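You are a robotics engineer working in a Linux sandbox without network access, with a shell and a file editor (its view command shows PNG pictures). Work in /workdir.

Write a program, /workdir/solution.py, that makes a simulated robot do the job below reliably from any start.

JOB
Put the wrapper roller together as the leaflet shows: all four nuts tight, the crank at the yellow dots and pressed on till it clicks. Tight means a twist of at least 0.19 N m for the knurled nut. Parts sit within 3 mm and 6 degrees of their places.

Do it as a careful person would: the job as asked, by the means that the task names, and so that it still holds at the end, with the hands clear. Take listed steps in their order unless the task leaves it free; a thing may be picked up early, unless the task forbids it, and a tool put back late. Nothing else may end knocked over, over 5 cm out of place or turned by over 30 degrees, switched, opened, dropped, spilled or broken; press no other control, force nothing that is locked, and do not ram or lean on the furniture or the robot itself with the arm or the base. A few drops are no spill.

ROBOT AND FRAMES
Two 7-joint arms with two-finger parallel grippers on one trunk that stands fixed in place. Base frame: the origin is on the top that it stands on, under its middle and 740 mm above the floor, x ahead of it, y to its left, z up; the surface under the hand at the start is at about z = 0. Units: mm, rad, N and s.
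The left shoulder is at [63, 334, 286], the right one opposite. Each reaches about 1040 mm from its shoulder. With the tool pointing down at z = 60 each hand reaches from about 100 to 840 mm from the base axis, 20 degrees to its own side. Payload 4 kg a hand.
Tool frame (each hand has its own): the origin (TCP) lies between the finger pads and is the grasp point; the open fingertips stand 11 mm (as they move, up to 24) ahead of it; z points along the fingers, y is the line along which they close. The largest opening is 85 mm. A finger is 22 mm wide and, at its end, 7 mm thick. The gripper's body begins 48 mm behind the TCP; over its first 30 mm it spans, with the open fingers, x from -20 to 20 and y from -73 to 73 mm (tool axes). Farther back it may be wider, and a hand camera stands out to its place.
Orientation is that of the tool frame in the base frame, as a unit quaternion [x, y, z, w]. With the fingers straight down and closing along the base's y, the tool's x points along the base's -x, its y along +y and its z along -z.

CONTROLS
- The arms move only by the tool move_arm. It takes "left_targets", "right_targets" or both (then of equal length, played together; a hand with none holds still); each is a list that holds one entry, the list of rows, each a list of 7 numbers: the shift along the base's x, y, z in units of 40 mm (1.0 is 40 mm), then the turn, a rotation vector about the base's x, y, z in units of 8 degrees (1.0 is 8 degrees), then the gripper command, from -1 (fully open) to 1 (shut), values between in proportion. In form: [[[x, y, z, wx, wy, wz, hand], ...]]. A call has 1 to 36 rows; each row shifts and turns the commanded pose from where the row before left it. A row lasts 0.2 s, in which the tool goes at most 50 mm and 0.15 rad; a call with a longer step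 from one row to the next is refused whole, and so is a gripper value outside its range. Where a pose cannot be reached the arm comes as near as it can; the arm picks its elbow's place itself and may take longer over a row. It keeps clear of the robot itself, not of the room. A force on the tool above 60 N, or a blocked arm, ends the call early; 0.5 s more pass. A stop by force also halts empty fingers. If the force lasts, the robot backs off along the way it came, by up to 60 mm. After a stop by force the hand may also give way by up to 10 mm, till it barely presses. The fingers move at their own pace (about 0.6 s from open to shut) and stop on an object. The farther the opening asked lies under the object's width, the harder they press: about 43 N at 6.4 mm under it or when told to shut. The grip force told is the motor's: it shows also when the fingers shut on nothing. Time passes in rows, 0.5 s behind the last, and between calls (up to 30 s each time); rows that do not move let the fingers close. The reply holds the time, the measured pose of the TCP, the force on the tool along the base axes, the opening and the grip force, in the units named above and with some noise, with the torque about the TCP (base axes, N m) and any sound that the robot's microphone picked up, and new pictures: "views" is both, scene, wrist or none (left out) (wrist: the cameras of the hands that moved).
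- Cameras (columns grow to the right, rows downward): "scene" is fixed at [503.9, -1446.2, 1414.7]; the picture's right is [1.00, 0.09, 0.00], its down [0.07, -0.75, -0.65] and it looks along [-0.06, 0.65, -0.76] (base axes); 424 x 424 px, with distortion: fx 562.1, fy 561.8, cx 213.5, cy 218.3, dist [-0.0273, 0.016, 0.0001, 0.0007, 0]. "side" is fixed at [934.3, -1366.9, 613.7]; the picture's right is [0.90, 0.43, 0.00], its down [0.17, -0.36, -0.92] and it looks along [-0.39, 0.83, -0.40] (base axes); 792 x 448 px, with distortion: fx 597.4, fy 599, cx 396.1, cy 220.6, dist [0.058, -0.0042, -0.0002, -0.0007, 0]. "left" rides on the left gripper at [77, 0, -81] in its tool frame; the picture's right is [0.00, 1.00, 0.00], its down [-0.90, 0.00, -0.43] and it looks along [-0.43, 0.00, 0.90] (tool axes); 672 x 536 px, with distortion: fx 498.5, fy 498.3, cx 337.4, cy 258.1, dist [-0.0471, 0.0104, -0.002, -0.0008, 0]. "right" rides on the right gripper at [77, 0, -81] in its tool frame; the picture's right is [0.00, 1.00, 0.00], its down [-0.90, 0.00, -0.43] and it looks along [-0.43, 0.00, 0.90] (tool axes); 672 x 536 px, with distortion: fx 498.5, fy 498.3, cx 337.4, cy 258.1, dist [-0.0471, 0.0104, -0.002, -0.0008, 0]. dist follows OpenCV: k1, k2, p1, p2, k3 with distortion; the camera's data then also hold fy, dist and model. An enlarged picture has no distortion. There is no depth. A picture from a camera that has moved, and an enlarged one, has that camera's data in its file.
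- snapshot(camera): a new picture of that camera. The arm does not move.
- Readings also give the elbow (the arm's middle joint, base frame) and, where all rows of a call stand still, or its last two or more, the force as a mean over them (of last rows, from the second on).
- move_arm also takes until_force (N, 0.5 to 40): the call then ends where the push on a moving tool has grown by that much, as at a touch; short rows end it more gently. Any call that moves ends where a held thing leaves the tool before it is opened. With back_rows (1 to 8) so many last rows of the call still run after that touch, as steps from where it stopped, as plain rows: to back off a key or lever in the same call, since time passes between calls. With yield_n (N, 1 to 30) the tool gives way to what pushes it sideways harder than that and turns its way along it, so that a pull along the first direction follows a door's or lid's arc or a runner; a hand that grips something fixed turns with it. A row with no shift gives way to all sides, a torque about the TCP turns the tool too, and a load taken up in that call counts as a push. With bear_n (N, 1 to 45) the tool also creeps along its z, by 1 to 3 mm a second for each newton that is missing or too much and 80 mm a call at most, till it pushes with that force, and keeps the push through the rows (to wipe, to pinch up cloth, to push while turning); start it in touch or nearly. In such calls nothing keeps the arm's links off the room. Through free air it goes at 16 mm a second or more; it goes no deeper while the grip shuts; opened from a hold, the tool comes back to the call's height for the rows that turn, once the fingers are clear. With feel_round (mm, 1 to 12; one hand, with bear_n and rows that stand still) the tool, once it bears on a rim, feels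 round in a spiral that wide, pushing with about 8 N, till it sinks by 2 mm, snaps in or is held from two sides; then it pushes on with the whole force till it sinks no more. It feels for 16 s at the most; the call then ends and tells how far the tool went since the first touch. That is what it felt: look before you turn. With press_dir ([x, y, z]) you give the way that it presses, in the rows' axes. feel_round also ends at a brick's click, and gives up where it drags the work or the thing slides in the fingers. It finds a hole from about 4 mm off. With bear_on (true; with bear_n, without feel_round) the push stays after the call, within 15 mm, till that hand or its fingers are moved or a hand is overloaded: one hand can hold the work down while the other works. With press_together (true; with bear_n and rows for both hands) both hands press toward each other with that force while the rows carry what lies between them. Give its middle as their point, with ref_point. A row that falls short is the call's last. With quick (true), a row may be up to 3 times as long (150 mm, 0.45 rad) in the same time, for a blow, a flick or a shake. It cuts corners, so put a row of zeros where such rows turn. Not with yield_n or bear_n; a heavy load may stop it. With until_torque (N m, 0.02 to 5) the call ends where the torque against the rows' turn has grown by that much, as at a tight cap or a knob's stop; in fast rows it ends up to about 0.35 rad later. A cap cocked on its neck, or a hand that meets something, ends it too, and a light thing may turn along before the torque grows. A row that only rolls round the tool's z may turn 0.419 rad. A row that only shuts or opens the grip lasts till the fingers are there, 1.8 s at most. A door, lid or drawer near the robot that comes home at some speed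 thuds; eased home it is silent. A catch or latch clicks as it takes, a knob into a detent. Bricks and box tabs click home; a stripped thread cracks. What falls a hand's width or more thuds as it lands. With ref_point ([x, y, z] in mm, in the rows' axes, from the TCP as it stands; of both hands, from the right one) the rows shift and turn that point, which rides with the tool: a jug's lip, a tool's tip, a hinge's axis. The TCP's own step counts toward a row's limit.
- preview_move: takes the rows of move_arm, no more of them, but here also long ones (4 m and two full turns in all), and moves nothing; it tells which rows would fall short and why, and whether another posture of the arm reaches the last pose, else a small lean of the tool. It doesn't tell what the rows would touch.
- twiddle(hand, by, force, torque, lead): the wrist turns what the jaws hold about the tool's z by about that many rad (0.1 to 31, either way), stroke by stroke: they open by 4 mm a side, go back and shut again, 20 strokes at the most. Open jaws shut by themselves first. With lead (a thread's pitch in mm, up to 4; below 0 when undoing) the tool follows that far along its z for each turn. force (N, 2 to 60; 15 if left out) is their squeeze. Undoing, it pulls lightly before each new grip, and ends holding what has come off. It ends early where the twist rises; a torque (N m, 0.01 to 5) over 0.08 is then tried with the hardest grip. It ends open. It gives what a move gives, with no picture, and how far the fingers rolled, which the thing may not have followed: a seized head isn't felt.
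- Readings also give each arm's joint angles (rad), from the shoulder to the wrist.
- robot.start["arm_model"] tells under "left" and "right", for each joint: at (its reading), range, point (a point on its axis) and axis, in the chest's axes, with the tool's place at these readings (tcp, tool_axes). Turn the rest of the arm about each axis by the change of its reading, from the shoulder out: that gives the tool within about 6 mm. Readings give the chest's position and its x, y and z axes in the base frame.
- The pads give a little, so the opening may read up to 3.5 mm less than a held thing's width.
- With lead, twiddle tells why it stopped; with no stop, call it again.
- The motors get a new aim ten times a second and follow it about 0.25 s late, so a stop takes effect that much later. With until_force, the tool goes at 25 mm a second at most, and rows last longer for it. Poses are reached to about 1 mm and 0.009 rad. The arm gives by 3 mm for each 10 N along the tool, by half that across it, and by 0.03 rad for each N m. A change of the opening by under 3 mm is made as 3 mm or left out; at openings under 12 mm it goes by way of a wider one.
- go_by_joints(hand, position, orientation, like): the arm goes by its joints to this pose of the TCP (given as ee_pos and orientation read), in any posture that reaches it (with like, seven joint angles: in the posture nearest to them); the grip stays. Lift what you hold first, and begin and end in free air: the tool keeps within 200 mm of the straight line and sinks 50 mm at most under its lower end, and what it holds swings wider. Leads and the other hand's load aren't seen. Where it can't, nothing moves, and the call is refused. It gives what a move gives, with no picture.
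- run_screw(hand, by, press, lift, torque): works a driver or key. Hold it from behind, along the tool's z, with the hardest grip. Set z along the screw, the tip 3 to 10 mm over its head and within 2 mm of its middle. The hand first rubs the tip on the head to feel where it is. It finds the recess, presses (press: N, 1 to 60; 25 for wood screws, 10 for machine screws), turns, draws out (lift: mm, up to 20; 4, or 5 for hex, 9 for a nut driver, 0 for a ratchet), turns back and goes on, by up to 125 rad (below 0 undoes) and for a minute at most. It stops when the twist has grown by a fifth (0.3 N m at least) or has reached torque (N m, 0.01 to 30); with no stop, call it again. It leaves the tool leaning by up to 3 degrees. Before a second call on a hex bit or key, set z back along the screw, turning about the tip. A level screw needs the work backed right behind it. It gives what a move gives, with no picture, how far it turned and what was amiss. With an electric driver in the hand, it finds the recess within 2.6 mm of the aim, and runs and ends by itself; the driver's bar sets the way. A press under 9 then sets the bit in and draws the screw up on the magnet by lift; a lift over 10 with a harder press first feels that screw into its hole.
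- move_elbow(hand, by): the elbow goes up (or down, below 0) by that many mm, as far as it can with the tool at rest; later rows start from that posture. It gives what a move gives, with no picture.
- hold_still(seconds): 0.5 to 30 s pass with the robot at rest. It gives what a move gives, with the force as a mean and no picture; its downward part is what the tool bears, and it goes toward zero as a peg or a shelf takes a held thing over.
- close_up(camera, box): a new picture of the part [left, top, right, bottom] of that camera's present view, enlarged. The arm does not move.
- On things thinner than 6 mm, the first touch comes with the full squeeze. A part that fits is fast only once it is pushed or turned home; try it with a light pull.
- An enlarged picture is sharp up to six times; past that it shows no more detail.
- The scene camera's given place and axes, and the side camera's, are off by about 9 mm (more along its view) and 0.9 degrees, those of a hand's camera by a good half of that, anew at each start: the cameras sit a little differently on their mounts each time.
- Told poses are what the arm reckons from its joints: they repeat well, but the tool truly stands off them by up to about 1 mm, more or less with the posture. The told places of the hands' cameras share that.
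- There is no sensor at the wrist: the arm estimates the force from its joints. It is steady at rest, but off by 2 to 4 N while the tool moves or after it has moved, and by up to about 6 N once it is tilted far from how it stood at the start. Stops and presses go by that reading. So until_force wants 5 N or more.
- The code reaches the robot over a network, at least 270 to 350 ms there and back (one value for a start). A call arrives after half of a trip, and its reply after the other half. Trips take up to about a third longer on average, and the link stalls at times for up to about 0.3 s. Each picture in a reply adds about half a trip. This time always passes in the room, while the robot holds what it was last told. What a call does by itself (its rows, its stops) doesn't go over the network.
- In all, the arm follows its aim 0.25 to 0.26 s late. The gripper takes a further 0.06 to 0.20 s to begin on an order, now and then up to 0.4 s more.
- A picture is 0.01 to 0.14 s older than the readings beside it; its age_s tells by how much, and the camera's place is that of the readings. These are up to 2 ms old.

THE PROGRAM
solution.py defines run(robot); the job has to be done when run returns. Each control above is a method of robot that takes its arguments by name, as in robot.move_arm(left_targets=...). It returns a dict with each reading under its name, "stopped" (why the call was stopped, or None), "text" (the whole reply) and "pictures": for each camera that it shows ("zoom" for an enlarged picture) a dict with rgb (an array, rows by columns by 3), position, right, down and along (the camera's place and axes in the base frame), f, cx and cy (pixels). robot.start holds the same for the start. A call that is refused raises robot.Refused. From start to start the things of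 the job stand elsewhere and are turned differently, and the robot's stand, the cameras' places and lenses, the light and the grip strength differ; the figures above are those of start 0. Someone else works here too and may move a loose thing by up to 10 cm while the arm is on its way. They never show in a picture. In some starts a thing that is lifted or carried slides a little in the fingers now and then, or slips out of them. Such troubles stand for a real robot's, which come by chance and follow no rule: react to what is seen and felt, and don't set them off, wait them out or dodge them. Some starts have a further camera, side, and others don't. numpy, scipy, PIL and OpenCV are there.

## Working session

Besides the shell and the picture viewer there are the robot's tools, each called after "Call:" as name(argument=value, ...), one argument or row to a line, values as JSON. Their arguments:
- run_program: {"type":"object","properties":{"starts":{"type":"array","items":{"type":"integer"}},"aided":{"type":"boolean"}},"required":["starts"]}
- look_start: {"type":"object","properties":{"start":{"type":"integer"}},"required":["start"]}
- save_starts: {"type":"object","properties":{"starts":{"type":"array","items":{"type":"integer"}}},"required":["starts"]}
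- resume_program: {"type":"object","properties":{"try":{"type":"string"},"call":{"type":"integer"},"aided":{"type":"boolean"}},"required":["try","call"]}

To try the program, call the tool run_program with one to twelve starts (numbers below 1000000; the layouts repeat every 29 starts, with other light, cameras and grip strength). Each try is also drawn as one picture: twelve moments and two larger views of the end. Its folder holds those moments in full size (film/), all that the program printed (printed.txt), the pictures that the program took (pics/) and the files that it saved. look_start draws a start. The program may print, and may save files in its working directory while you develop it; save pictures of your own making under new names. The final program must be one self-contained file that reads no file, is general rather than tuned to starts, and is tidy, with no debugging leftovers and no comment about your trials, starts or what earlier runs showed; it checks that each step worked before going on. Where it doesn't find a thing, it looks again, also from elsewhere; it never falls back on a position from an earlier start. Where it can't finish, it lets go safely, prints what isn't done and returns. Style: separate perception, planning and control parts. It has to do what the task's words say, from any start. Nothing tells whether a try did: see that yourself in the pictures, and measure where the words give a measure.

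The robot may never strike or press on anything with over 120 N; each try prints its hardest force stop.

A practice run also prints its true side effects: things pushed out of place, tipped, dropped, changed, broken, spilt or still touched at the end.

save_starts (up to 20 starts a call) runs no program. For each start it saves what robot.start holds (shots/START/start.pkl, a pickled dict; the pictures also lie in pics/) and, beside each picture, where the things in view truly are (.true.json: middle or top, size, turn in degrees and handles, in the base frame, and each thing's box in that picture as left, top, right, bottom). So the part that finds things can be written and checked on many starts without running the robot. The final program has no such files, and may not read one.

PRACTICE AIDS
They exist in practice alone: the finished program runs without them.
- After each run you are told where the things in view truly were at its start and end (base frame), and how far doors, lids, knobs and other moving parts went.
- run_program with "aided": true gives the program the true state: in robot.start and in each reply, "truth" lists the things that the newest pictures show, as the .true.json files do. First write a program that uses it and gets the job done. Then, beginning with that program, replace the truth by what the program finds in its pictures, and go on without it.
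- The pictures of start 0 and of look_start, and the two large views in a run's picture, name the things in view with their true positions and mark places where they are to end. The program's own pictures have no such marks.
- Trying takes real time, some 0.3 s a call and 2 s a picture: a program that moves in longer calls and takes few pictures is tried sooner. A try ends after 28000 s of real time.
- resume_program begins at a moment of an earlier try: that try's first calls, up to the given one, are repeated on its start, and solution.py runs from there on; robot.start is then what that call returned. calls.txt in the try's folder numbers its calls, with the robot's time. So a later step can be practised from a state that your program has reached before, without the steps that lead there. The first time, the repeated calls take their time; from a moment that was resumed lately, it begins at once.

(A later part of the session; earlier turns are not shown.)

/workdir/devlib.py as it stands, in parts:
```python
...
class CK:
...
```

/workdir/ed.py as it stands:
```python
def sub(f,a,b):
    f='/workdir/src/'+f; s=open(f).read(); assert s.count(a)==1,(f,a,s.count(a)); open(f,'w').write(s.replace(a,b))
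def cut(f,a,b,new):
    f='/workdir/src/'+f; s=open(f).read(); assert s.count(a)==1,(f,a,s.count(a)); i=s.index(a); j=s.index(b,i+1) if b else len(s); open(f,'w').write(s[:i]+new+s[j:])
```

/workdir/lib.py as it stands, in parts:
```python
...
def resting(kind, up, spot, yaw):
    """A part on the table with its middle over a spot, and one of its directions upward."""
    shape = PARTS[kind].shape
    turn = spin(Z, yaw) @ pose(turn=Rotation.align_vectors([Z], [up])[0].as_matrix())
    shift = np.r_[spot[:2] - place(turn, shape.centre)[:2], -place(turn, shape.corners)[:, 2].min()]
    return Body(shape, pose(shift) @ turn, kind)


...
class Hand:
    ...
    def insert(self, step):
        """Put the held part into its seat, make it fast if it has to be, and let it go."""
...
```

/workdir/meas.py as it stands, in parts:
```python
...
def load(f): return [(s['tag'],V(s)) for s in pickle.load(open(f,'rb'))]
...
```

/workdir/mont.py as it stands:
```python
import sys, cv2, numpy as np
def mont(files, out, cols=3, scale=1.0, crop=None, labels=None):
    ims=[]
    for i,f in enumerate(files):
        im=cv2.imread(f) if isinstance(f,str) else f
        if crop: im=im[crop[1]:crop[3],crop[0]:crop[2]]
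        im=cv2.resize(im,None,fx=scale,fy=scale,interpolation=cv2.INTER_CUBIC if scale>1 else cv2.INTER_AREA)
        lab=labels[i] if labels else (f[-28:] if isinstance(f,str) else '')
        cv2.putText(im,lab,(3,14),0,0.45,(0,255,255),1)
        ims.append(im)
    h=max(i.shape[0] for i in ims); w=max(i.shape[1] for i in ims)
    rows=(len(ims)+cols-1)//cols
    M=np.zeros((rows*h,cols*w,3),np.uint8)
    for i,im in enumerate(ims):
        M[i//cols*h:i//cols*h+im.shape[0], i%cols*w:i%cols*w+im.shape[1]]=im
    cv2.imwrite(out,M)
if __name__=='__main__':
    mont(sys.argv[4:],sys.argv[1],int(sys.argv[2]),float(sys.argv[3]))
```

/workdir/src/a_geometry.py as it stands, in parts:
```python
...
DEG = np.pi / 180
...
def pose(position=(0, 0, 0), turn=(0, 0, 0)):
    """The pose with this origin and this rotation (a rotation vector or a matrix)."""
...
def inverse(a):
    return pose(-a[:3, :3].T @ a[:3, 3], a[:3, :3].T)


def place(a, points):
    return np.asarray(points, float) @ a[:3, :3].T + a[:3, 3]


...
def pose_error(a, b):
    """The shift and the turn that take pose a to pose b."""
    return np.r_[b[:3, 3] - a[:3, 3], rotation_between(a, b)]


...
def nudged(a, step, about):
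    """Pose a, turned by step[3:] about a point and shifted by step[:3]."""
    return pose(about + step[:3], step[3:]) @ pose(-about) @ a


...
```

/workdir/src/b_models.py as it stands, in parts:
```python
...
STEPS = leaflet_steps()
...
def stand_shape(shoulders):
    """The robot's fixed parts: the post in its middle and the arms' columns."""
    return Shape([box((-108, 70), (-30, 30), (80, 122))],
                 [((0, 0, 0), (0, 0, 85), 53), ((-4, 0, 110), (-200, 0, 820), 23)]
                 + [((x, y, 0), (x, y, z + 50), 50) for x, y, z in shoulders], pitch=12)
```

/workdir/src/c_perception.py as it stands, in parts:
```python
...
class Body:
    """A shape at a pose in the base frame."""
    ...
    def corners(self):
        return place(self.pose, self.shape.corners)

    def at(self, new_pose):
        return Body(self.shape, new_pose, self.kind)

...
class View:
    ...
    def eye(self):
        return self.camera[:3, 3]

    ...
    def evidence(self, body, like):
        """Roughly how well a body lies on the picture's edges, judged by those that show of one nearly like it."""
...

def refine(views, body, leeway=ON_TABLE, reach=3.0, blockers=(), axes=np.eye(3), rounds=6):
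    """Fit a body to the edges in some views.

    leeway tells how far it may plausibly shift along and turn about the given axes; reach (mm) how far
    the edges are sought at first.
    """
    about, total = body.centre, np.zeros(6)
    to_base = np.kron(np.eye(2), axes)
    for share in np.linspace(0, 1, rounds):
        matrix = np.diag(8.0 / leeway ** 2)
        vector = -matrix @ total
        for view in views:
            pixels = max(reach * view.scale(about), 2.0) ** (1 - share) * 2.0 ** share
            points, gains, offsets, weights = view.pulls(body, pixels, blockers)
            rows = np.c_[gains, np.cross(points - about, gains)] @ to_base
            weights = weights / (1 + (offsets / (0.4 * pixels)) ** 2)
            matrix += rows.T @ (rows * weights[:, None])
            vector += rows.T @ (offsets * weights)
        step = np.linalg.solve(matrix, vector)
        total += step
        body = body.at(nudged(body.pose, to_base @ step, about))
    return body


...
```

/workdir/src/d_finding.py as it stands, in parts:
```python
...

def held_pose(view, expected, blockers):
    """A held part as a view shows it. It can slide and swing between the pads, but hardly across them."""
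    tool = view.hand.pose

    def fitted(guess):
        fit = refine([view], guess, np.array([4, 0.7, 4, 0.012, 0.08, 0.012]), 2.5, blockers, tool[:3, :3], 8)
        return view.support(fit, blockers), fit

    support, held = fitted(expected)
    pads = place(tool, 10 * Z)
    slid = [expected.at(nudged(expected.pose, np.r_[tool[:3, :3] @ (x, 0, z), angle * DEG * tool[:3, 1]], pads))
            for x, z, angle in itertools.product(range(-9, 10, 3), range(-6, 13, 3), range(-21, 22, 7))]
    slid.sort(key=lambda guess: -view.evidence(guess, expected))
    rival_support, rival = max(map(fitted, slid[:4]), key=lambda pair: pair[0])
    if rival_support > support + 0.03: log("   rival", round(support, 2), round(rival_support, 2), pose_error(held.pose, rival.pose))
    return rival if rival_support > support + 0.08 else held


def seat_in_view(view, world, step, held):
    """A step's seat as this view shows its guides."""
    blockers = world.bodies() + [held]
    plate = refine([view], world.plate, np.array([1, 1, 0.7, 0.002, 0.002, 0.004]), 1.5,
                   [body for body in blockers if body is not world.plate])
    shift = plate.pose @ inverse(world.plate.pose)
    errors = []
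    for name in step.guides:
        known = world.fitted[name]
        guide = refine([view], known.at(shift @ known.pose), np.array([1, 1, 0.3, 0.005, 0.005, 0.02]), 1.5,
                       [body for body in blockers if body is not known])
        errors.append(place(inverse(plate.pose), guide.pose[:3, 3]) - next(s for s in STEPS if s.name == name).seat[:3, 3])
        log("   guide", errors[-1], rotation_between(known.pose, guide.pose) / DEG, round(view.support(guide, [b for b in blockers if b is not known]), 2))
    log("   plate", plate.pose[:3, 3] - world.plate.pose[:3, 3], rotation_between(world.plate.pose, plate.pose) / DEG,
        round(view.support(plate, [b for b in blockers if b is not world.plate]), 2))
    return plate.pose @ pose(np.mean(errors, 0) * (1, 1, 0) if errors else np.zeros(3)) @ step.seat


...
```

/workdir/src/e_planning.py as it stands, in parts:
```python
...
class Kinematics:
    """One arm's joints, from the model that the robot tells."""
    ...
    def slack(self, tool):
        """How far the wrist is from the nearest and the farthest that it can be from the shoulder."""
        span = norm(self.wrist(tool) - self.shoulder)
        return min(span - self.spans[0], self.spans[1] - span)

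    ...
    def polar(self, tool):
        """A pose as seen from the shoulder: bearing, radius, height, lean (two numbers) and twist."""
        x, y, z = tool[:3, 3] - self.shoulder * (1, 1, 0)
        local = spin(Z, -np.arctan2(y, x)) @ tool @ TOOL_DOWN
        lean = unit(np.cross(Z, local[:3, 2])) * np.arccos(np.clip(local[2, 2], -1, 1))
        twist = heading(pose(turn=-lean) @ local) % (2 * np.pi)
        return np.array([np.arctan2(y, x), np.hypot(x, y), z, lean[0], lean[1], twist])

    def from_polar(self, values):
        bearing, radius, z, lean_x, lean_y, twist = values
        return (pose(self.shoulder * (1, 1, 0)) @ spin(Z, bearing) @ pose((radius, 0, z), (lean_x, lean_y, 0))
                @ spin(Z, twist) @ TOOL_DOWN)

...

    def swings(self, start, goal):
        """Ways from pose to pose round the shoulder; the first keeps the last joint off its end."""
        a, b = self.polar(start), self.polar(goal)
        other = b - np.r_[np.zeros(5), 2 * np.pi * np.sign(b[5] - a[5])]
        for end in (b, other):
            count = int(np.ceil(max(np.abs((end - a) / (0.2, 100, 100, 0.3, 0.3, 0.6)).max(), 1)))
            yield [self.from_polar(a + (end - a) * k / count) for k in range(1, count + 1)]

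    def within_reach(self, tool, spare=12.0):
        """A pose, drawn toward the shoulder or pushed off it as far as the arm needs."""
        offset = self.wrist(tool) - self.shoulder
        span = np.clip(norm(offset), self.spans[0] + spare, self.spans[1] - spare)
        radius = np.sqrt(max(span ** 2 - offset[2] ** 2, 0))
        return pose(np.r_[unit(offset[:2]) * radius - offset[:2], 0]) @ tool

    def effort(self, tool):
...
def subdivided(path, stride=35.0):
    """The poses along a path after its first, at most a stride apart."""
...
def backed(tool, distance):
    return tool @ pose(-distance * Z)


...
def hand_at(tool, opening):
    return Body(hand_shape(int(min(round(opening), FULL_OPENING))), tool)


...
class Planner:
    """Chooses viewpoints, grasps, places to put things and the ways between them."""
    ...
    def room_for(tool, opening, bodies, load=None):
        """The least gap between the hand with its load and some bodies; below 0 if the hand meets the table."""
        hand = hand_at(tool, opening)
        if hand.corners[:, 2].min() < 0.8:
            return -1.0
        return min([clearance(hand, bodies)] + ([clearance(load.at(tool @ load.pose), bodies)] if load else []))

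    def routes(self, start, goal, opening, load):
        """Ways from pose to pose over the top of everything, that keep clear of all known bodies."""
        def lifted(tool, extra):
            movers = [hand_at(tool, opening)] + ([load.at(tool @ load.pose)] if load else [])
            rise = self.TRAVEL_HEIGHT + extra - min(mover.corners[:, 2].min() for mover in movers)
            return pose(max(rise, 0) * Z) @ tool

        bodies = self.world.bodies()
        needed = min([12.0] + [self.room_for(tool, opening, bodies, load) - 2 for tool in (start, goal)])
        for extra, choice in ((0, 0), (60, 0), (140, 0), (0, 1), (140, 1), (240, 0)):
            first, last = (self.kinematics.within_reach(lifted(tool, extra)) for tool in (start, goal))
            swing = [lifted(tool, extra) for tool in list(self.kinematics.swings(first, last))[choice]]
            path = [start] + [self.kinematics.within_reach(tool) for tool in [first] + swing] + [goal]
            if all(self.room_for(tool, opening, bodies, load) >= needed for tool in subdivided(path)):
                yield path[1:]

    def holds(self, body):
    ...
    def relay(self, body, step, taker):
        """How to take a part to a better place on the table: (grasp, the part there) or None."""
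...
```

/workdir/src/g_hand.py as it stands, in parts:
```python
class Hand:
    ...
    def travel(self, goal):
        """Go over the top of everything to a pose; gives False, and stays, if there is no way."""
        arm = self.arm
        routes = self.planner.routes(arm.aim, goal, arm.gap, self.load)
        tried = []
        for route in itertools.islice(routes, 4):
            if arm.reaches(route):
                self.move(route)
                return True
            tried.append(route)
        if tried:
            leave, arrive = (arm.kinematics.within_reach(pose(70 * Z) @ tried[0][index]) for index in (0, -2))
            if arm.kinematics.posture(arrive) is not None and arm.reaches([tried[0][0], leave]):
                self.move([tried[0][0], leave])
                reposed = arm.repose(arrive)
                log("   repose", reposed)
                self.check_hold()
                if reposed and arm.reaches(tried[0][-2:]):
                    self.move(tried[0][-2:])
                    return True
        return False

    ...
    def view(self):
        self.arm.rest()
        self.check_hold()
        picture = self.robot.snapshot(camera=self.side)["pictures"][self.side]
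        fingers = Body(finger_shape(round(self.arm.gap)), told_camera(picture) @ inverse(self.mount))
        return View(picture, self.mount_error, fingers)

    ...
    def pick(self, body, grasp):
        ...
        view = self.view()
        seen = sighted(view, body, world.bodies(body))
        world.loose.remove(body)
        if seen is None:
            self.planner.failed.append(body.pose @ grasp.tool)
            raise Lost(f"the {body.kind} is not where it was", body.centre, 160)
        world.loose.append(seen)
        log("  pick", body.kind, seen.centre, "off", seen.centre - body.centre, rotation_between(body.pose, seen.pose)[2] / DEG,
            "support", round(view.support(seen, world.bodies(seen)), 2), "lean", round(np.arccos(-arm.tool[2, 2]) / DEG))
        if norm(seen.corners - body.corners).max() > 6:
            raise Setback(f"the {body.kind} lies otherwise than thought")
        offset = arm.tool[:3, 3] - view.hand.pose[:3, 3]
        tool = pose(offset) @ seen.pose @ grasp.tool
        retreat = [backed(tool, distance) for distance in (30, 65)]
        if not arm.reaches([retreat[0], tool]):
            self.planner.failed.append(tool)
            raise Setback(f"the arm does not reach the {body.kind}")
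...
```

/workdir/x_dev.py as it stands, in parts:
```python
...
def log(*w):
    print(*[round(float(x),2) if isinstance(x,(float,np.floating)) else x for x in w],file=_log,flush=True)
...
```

```bash
cd /workdir && export OMP_NUM_THREADS=1 && python3 - <<'E'
from devlib import *
c=CK('029_start1/ck_6.pkl'); W=c.world; st=c.d['start']; K=Kinematics(st,'right')
W.room.insert(0,Body(stand_shape([K.shoulder,Kinematics(st,'left').shoulder]),np.eye(4),'stand'))
P=Planner(K,W); b=resting('block',Z,np.array([35.35,-233.9,0]),72*DEG); W.loose.append(b)
g,put=P.relay(b,STEPS[6],P); W.loose.remove(b); load=b.at(inverse(g.tool))
start=K.within_reach(pose(6*Z)@backed(b.pose@g.tool,65),6); goal=backed(put.pose@g.tool,45)
print(K.polar(start),K.polar(goal),K.slack(start),start[:3,2])
bodies=W.bodies(); print([P.room_for(t,26,bodies,load) for t in (start,goal)])
def lifted(tool, extra):
    movers = [hand_at(tool, 26)] + ([load.at(tool @ load.pose)] if load else [])
    rise = P.TRAVEL_HEIGHT + extra - min(mover.corners[:, 2].min() for mover in movers)
    return pose(max(rise, 0) * Z) @ tool
for extra,choice in ((0,0),(60,0),(0,1)):
    first, last = (K.within_reach(lifted(tool, extra)) for tool in (start, goal))
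    swing = [lifted(tool, extra) for tool in list(K.swings(first, last))[choice]]
    path = [start] + [K.within_reach(tool) for tool in [first] + swing] + [goal]
    print(extra,choice,[(t[:3,3].round().tolist(),round(P.room_for(t,26,bodies,load))) for t in subdivided(path) if P.room_for(t,26,bodies,load)<12])
E
grep -n -B3 -A14 'LOST' runs/029_start11/log.txt | head -40 | cut -c1-250;  grep -B12 -A8 'missed the bar' runs/029_start25/log.txt | cut -c1-200
```

```text
[  2.17 138.    91.74  -0.48   0.62   0.65] [  1.35 421.67  71.59  -0.75   0.24   1.27] 96.6474699226113 [ 0.67 -0.22 -0.71]
[30.0, np.float64(13.740830879323767)]
0 0 [([-16.0, -121.0, 189.0], 12), ([-8.0, -88.0, 189.0], -21), ([3.0, -67.0, 189.0], -21), ([14.0, -45.0, 189.0], -22), ([26.0, -24.0, 189.0], -21), ([44.0, -4.0, 189.0], -21), ([62.0, 15.0, 189.0], -11), ([80.0, 34.0, 188.0], 2)]
60 0 [([-16.0, -121.0, 249.0], 7), ([-8.0, -88.0, 249.0], -17), ([3.0, -67.0, 249.0], -21), ([14.0, -45.0, 249.0], -21), ([26.0, -24.0, 249.0], -22), ([44.0, -4.0, 249.0], -22), ([62.0, 15.0, 249.0], 2)]
0 1 [([-15.0, -110.0, 189.0], 5), ([-12.0, -99.0, 188.0], 2), ([-8.0, -88.0, 188.0], -10), ([-4.0, -77.0, 188.0], -20), ([1.0, -66.0, 188.0], -22), ([6.0, -55.0, 188.0], -22), ([13.0, -45.0, 188.0], -21), ([19.0, -34.0, 188.0], -19), ([26.0, -24.0, 188.0], -21), ([34.0, -14.0, 188.0], -21), ([42.0, -4.0, 189.0], -22), ([50.0, 6.0, 189.0], -17), ([60.0, 16.0, 190.0], -21), ([70.0, 25.0, 191.0], -7), ([80.0, 34.0, 193.0], 8)]
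17-   plate [ 0.63 -0.06  0.03] [ 0.05  0.01 -0.01] 0.88
18-  line up [-0.13  0.02  0.74] [ 0.13  0.15 -0.08]
19-   stopped stopped in row 12 (right hand): the held thing left the tool; the commanded pose is now the measured one
20:LOST the frame slipped out of the fingers
21-survey 81 ['frame']
22-survey 11 ['frame']
23-survey 3 ['frame']
24-survey 0 ['frame']
25-survey 674 ['frame']
26-survey 539 ['frame']
27-survey 416 ['frame']
28-survey 307 ['frame']
29-SETBACK the right arm did not get there (None)
30-   preview right hand would fall short: row 2, 3, 4, 5, 6, 7, 8, 9 (row 2: joint 1, 7 at its end (1 is at the shoulder); short by 50.0 mm and 0.279 rad; another posture of the arm reaches the last pose)
31-   preview right hand would fall short: row 2, 3, 4, 5, 6, 7, 8, 9 (row 2: joint 1, 7 at its end (1 is at the shoulder); short by 47.0 mm and 0.279 rad; another posture of the arm reaches the last pose)
32-   preview right hand would fall short: row 2, 3, 4, 5, 6, 7, 8, 9 (row 2: joint 1, 7 at its end (1 is at the shoulder); short by 45.0 mm and 0.279 rad; another posture of the arm reaches the last pose)
33-  pick frame [ 175.51 -288.17   44.25] off [ 0.58 -0.96 -0.  ] -0.37 support 0.89 lean 20
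34-  gap 18.2 26.9 [-0.6  0.4 -0.5]
--
285-  pick frame [ 408.59 -629.72   44.25] off [-0.56  0.48 -0.  ] -0.21 support 0.87 lean 10
286-  gap 18.2 26.6 [-1.3  1.5  1.5]
287-   stopped stopped in row 6 (right hand): the held thing left the tool; the commanded pose is now the measured one
288:LOST the frame slipped out of the fingers
289-survey 128 ['frame']
290-survey 8 ['frame']
291-survey 4 ['frame']
292-survey 0 ['frame']
293-survey 673 ['frame']
294-survey 541 ['frame']
295-survey 416 ['frame']
296-survey 306 ['frame']
297-   preview right hand would fall short: row 14, 15 (row 14: joint 1, 6 at its end (1 is at the shoulder); short by 38.0 mm and 0.07 rad; another posture of the arm reaches the last pose)
298-   preview right hand would fall short: row 14, 15 (row 14: joint 1, 6 at its end (1 is at the shoulder); short by 38.0 mm and 0.07 rad; another posture of the arm reaches the last pose)
299-survey 222 ['frame']
300-survey 138 ['frame']
301-survey 80 ['frame']
302-survey 67 ['frame']
   stopped stopped in row 2 (right hand): the force on the tool changed by as much as was asked; the commanded pose now lies on the row's line, as far along as the tool got
  pushed [-1.12 -1.33 -0.27] [ 0.49 -0.32  0.78] [-0.6 -0.7  0.8] [-0.03  0.02  0.  ]
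  confirm 0.68 [ 0.92 -0.42  0.9 ] [ 0.13 -1.02  1.13] 184
== CHECKPOINT 9 call 354 t 592.5 real 387
STEP dotted bar call 354
  RELAY bar right [ 461.04 -463.65    6.  ]
  pick bar [   4.09 -259.99    6.  ] off [ 2.47 -2.01  0.  ] -0.05 support 0.95 lean 45
  gap 18.0 25.0 [2.9 0.5 1.6]
  load [0.91 0.42 0.21] [ 0.46 -0.92 -0.35] 0.97 18.0
   stopped stopped in row 7 (right hand): the force on the tool changed by as much as was asked; the commanded pose now lies on the row's line, as far along as the tool got
  pick bar [ 461.42 -462.05    6.  ] off [0.39 1.6  0.  ] -0.35 support 0.99 lean 0
  gap 8.5 0.0 [-0.2  0.5  0. ]
LOST the fingers missed the bar
survey 88 ['bar']
survey 0 []
  pick bar [ 487.92 -381.97    6.  ] off [ 0.15 -0.25  0.  ] 0.15 support 0.98 lean 0
  gap 18.0 21.9 [-0.3  0.7  0.7]
   rival 0.88 0.92 [-0.11 -0.12 -0.58 -0.01  0.01 -0.  ]
  load [0.14 1.25 0.27] [ 0.08 -0.79  0.47] 0.88 18.0
   plate [ 1.03 -0.   -0.21] [ 0.01 -0.02 -0.04] 0.92
  line up [ 0.53 -0.77 -8.07] [ 0.53 -1.01  0.07]
```

```bash
cd /workdir
python3 - <<'E'
from ed import *
# routes with other orders of turning and stretching
cut('e_planning.py','    def swings(self','    def within_reach','''    def swings(self, start, goal):
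        """Ways from pose to pose round the shoulder; the first ones keep the last joint off its end."""
        a, b = self.polar(start), self.polar(goal)
        other = b - np.r_[np.zeros(5), 2 * np.pi * np.sign(b[5] - a[5])]
        for end in (b, other):
            middle = (a + end) / 2
            for via in (middle, np.r_[end[0], a[1], middle[2:]], np.r_[a[0], end[1], middle[2:]],
                        np.r_[np.clip(middle[0], -0.8, 0.8), 330, middle[2:]]):
                path = []
                for first, last in ((a, via), (via, end)):
                    count = int(np.ceil(max(np.abs((last - first) / (0.2, 100, 100, 0.3, 0.3, 0.6)).max(), 1)))
                    path += [self.from_polar(first + (last - first) * k / count) for k in range(1, count + 1)]
                yield path

''')
sub('e_planning.py','''        for extra, choice in ((0, 0), (60, 0), (140, 0), (0, 1), (140, 1), (240, 0)):
            first, last = (self.kinematics.within_reach(lifted(tool, extra)) for tool in (start, goal))
            swing = [lifted(tool, extra) for tool in list(self.kinematics.swings(first, last))[choice]]
            path = [start] + [self.kinematics.within_reach(tool) for tool in [first] + swing] + [goal]
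            if all(self.room_for(tool, opening, bodies, load) >= needed for tool in subdivided(path)):
                yield path[1:]
''','''        for extra in (0, 70, 180):
            first, last = (self.kinematics.within_reach(lifted(tool, extra)) for tool in (start, goal))
            for swing in self.kinematics.swings(first, last):
                path = [start, first] + [self.kinematics.within_reach(lifted(tool, extra)) for tool in swing] + [goal]
                if all(self.room_for(tool, opening, bodies, load) >= needed for tool in subdivided(path)):
                    yield path[1:]
''')
sub('g_hand.py','for route in itertools.islice(routes, 4):','for route in itertools.islice(routes, 8):')
sub('g_hand.py','round(np.arccos(-arm.tool[2, 2]) / DEG))','round(np.arccos(min(1, -arm.tool[2, 2])) / DEG))')
# in-hand prior about the pads
sub('c_perception.py','axes=np.eye(3), rounds=6):','axes=np.eye(3), rounds=6, about=None):')
sub('c_perception.py','about, total = body.centre, np.zeros(6)','about, total = body.centre if about is None else about, np.zeros(6)')
cut('d_finding.py','def held_pose(','def seat_in_view','''def held_pose(view, expected, blockers):
    """A held part as a view shows it. It can slide and swing between the pads, but hardly across them."""
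    tool = view.hand.pose
    pads = place(tool, 14 * Z)

    def fitted(guess):
        fit = refine([view], guess, np.array([0.7, 0.7, 2, 0.012, 0.08, 0.012]), 2.5, blockers, tool[:3, :3], 8, pads)
        return view.support(fit, blockers), fit

    support, held = fitted(expected)
    slid = [expected.at(nudged(expected.pose, np.r_[tool[:3, :3] @ (x, 0, z), angle * DEG * tool[:3, 1]], pads))
            for x, z, angle in itertools.product(range(-9, 10, 3), range(-6, 13, 3), range(-21, 22, 7))]
    slid.sort(key=lambda guess: -view.evidence(guess, expected))
    rival_support, rival = max(map(fitted, slid[:5]), key=lambda pair: pair[0])
    if rival_support > support + 0.1: log("   rival", round(support, 2), round(rival_support, 2), pose_error(held.pose, rival.pose))
    return rival if rival_support > support + 0.12 else held


''')
E
cat > t7.py <<'E'
# in-hand fits offline: re-run held_pose on line-up pictures
from devlib import *
import re,sys
E
export OMP_NUM_THREADS=1; python3 build.py x_dev.py; python3 - <<'E'
from devlib import *
c=CK('029_start7/ck_13.pkl'); n0=c.d['n']; n1=CK('029_start7/ck_14.pkl').d['n']
snaps=[int(l.split()[0]) for l in open(c.dir+'/calls.txt') if 'snapshot' in l]
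fs=sorted(glob.glob(c.dir+'/pics/*_right.png')); print(len(fs),len(snaps),fs[:3],n0,n1)
idx=[i for i,n in enumerate(snaps) if n0<n<=n1]; print(idx)
off=len(fs)-len(snaps)
for k,i in enumerate(idx): 
    im=cv2.imread(fs[i+off]); cv2.imwrite(f'v/b{k}.png',im[230:480,210:460])
E
python3 mont.py v/m.png 6 1.0 v/b[0-5].png
```

```text
96 95 ['/workdir/runs/029_start7/pics/000_right.png', '/workdir/runs/029_start7/pics/009_right.png', '/workdir/runs/029_start7/pics/013_right.png'] 532 580
[75, 76, 77, 78, 79, 80]
```

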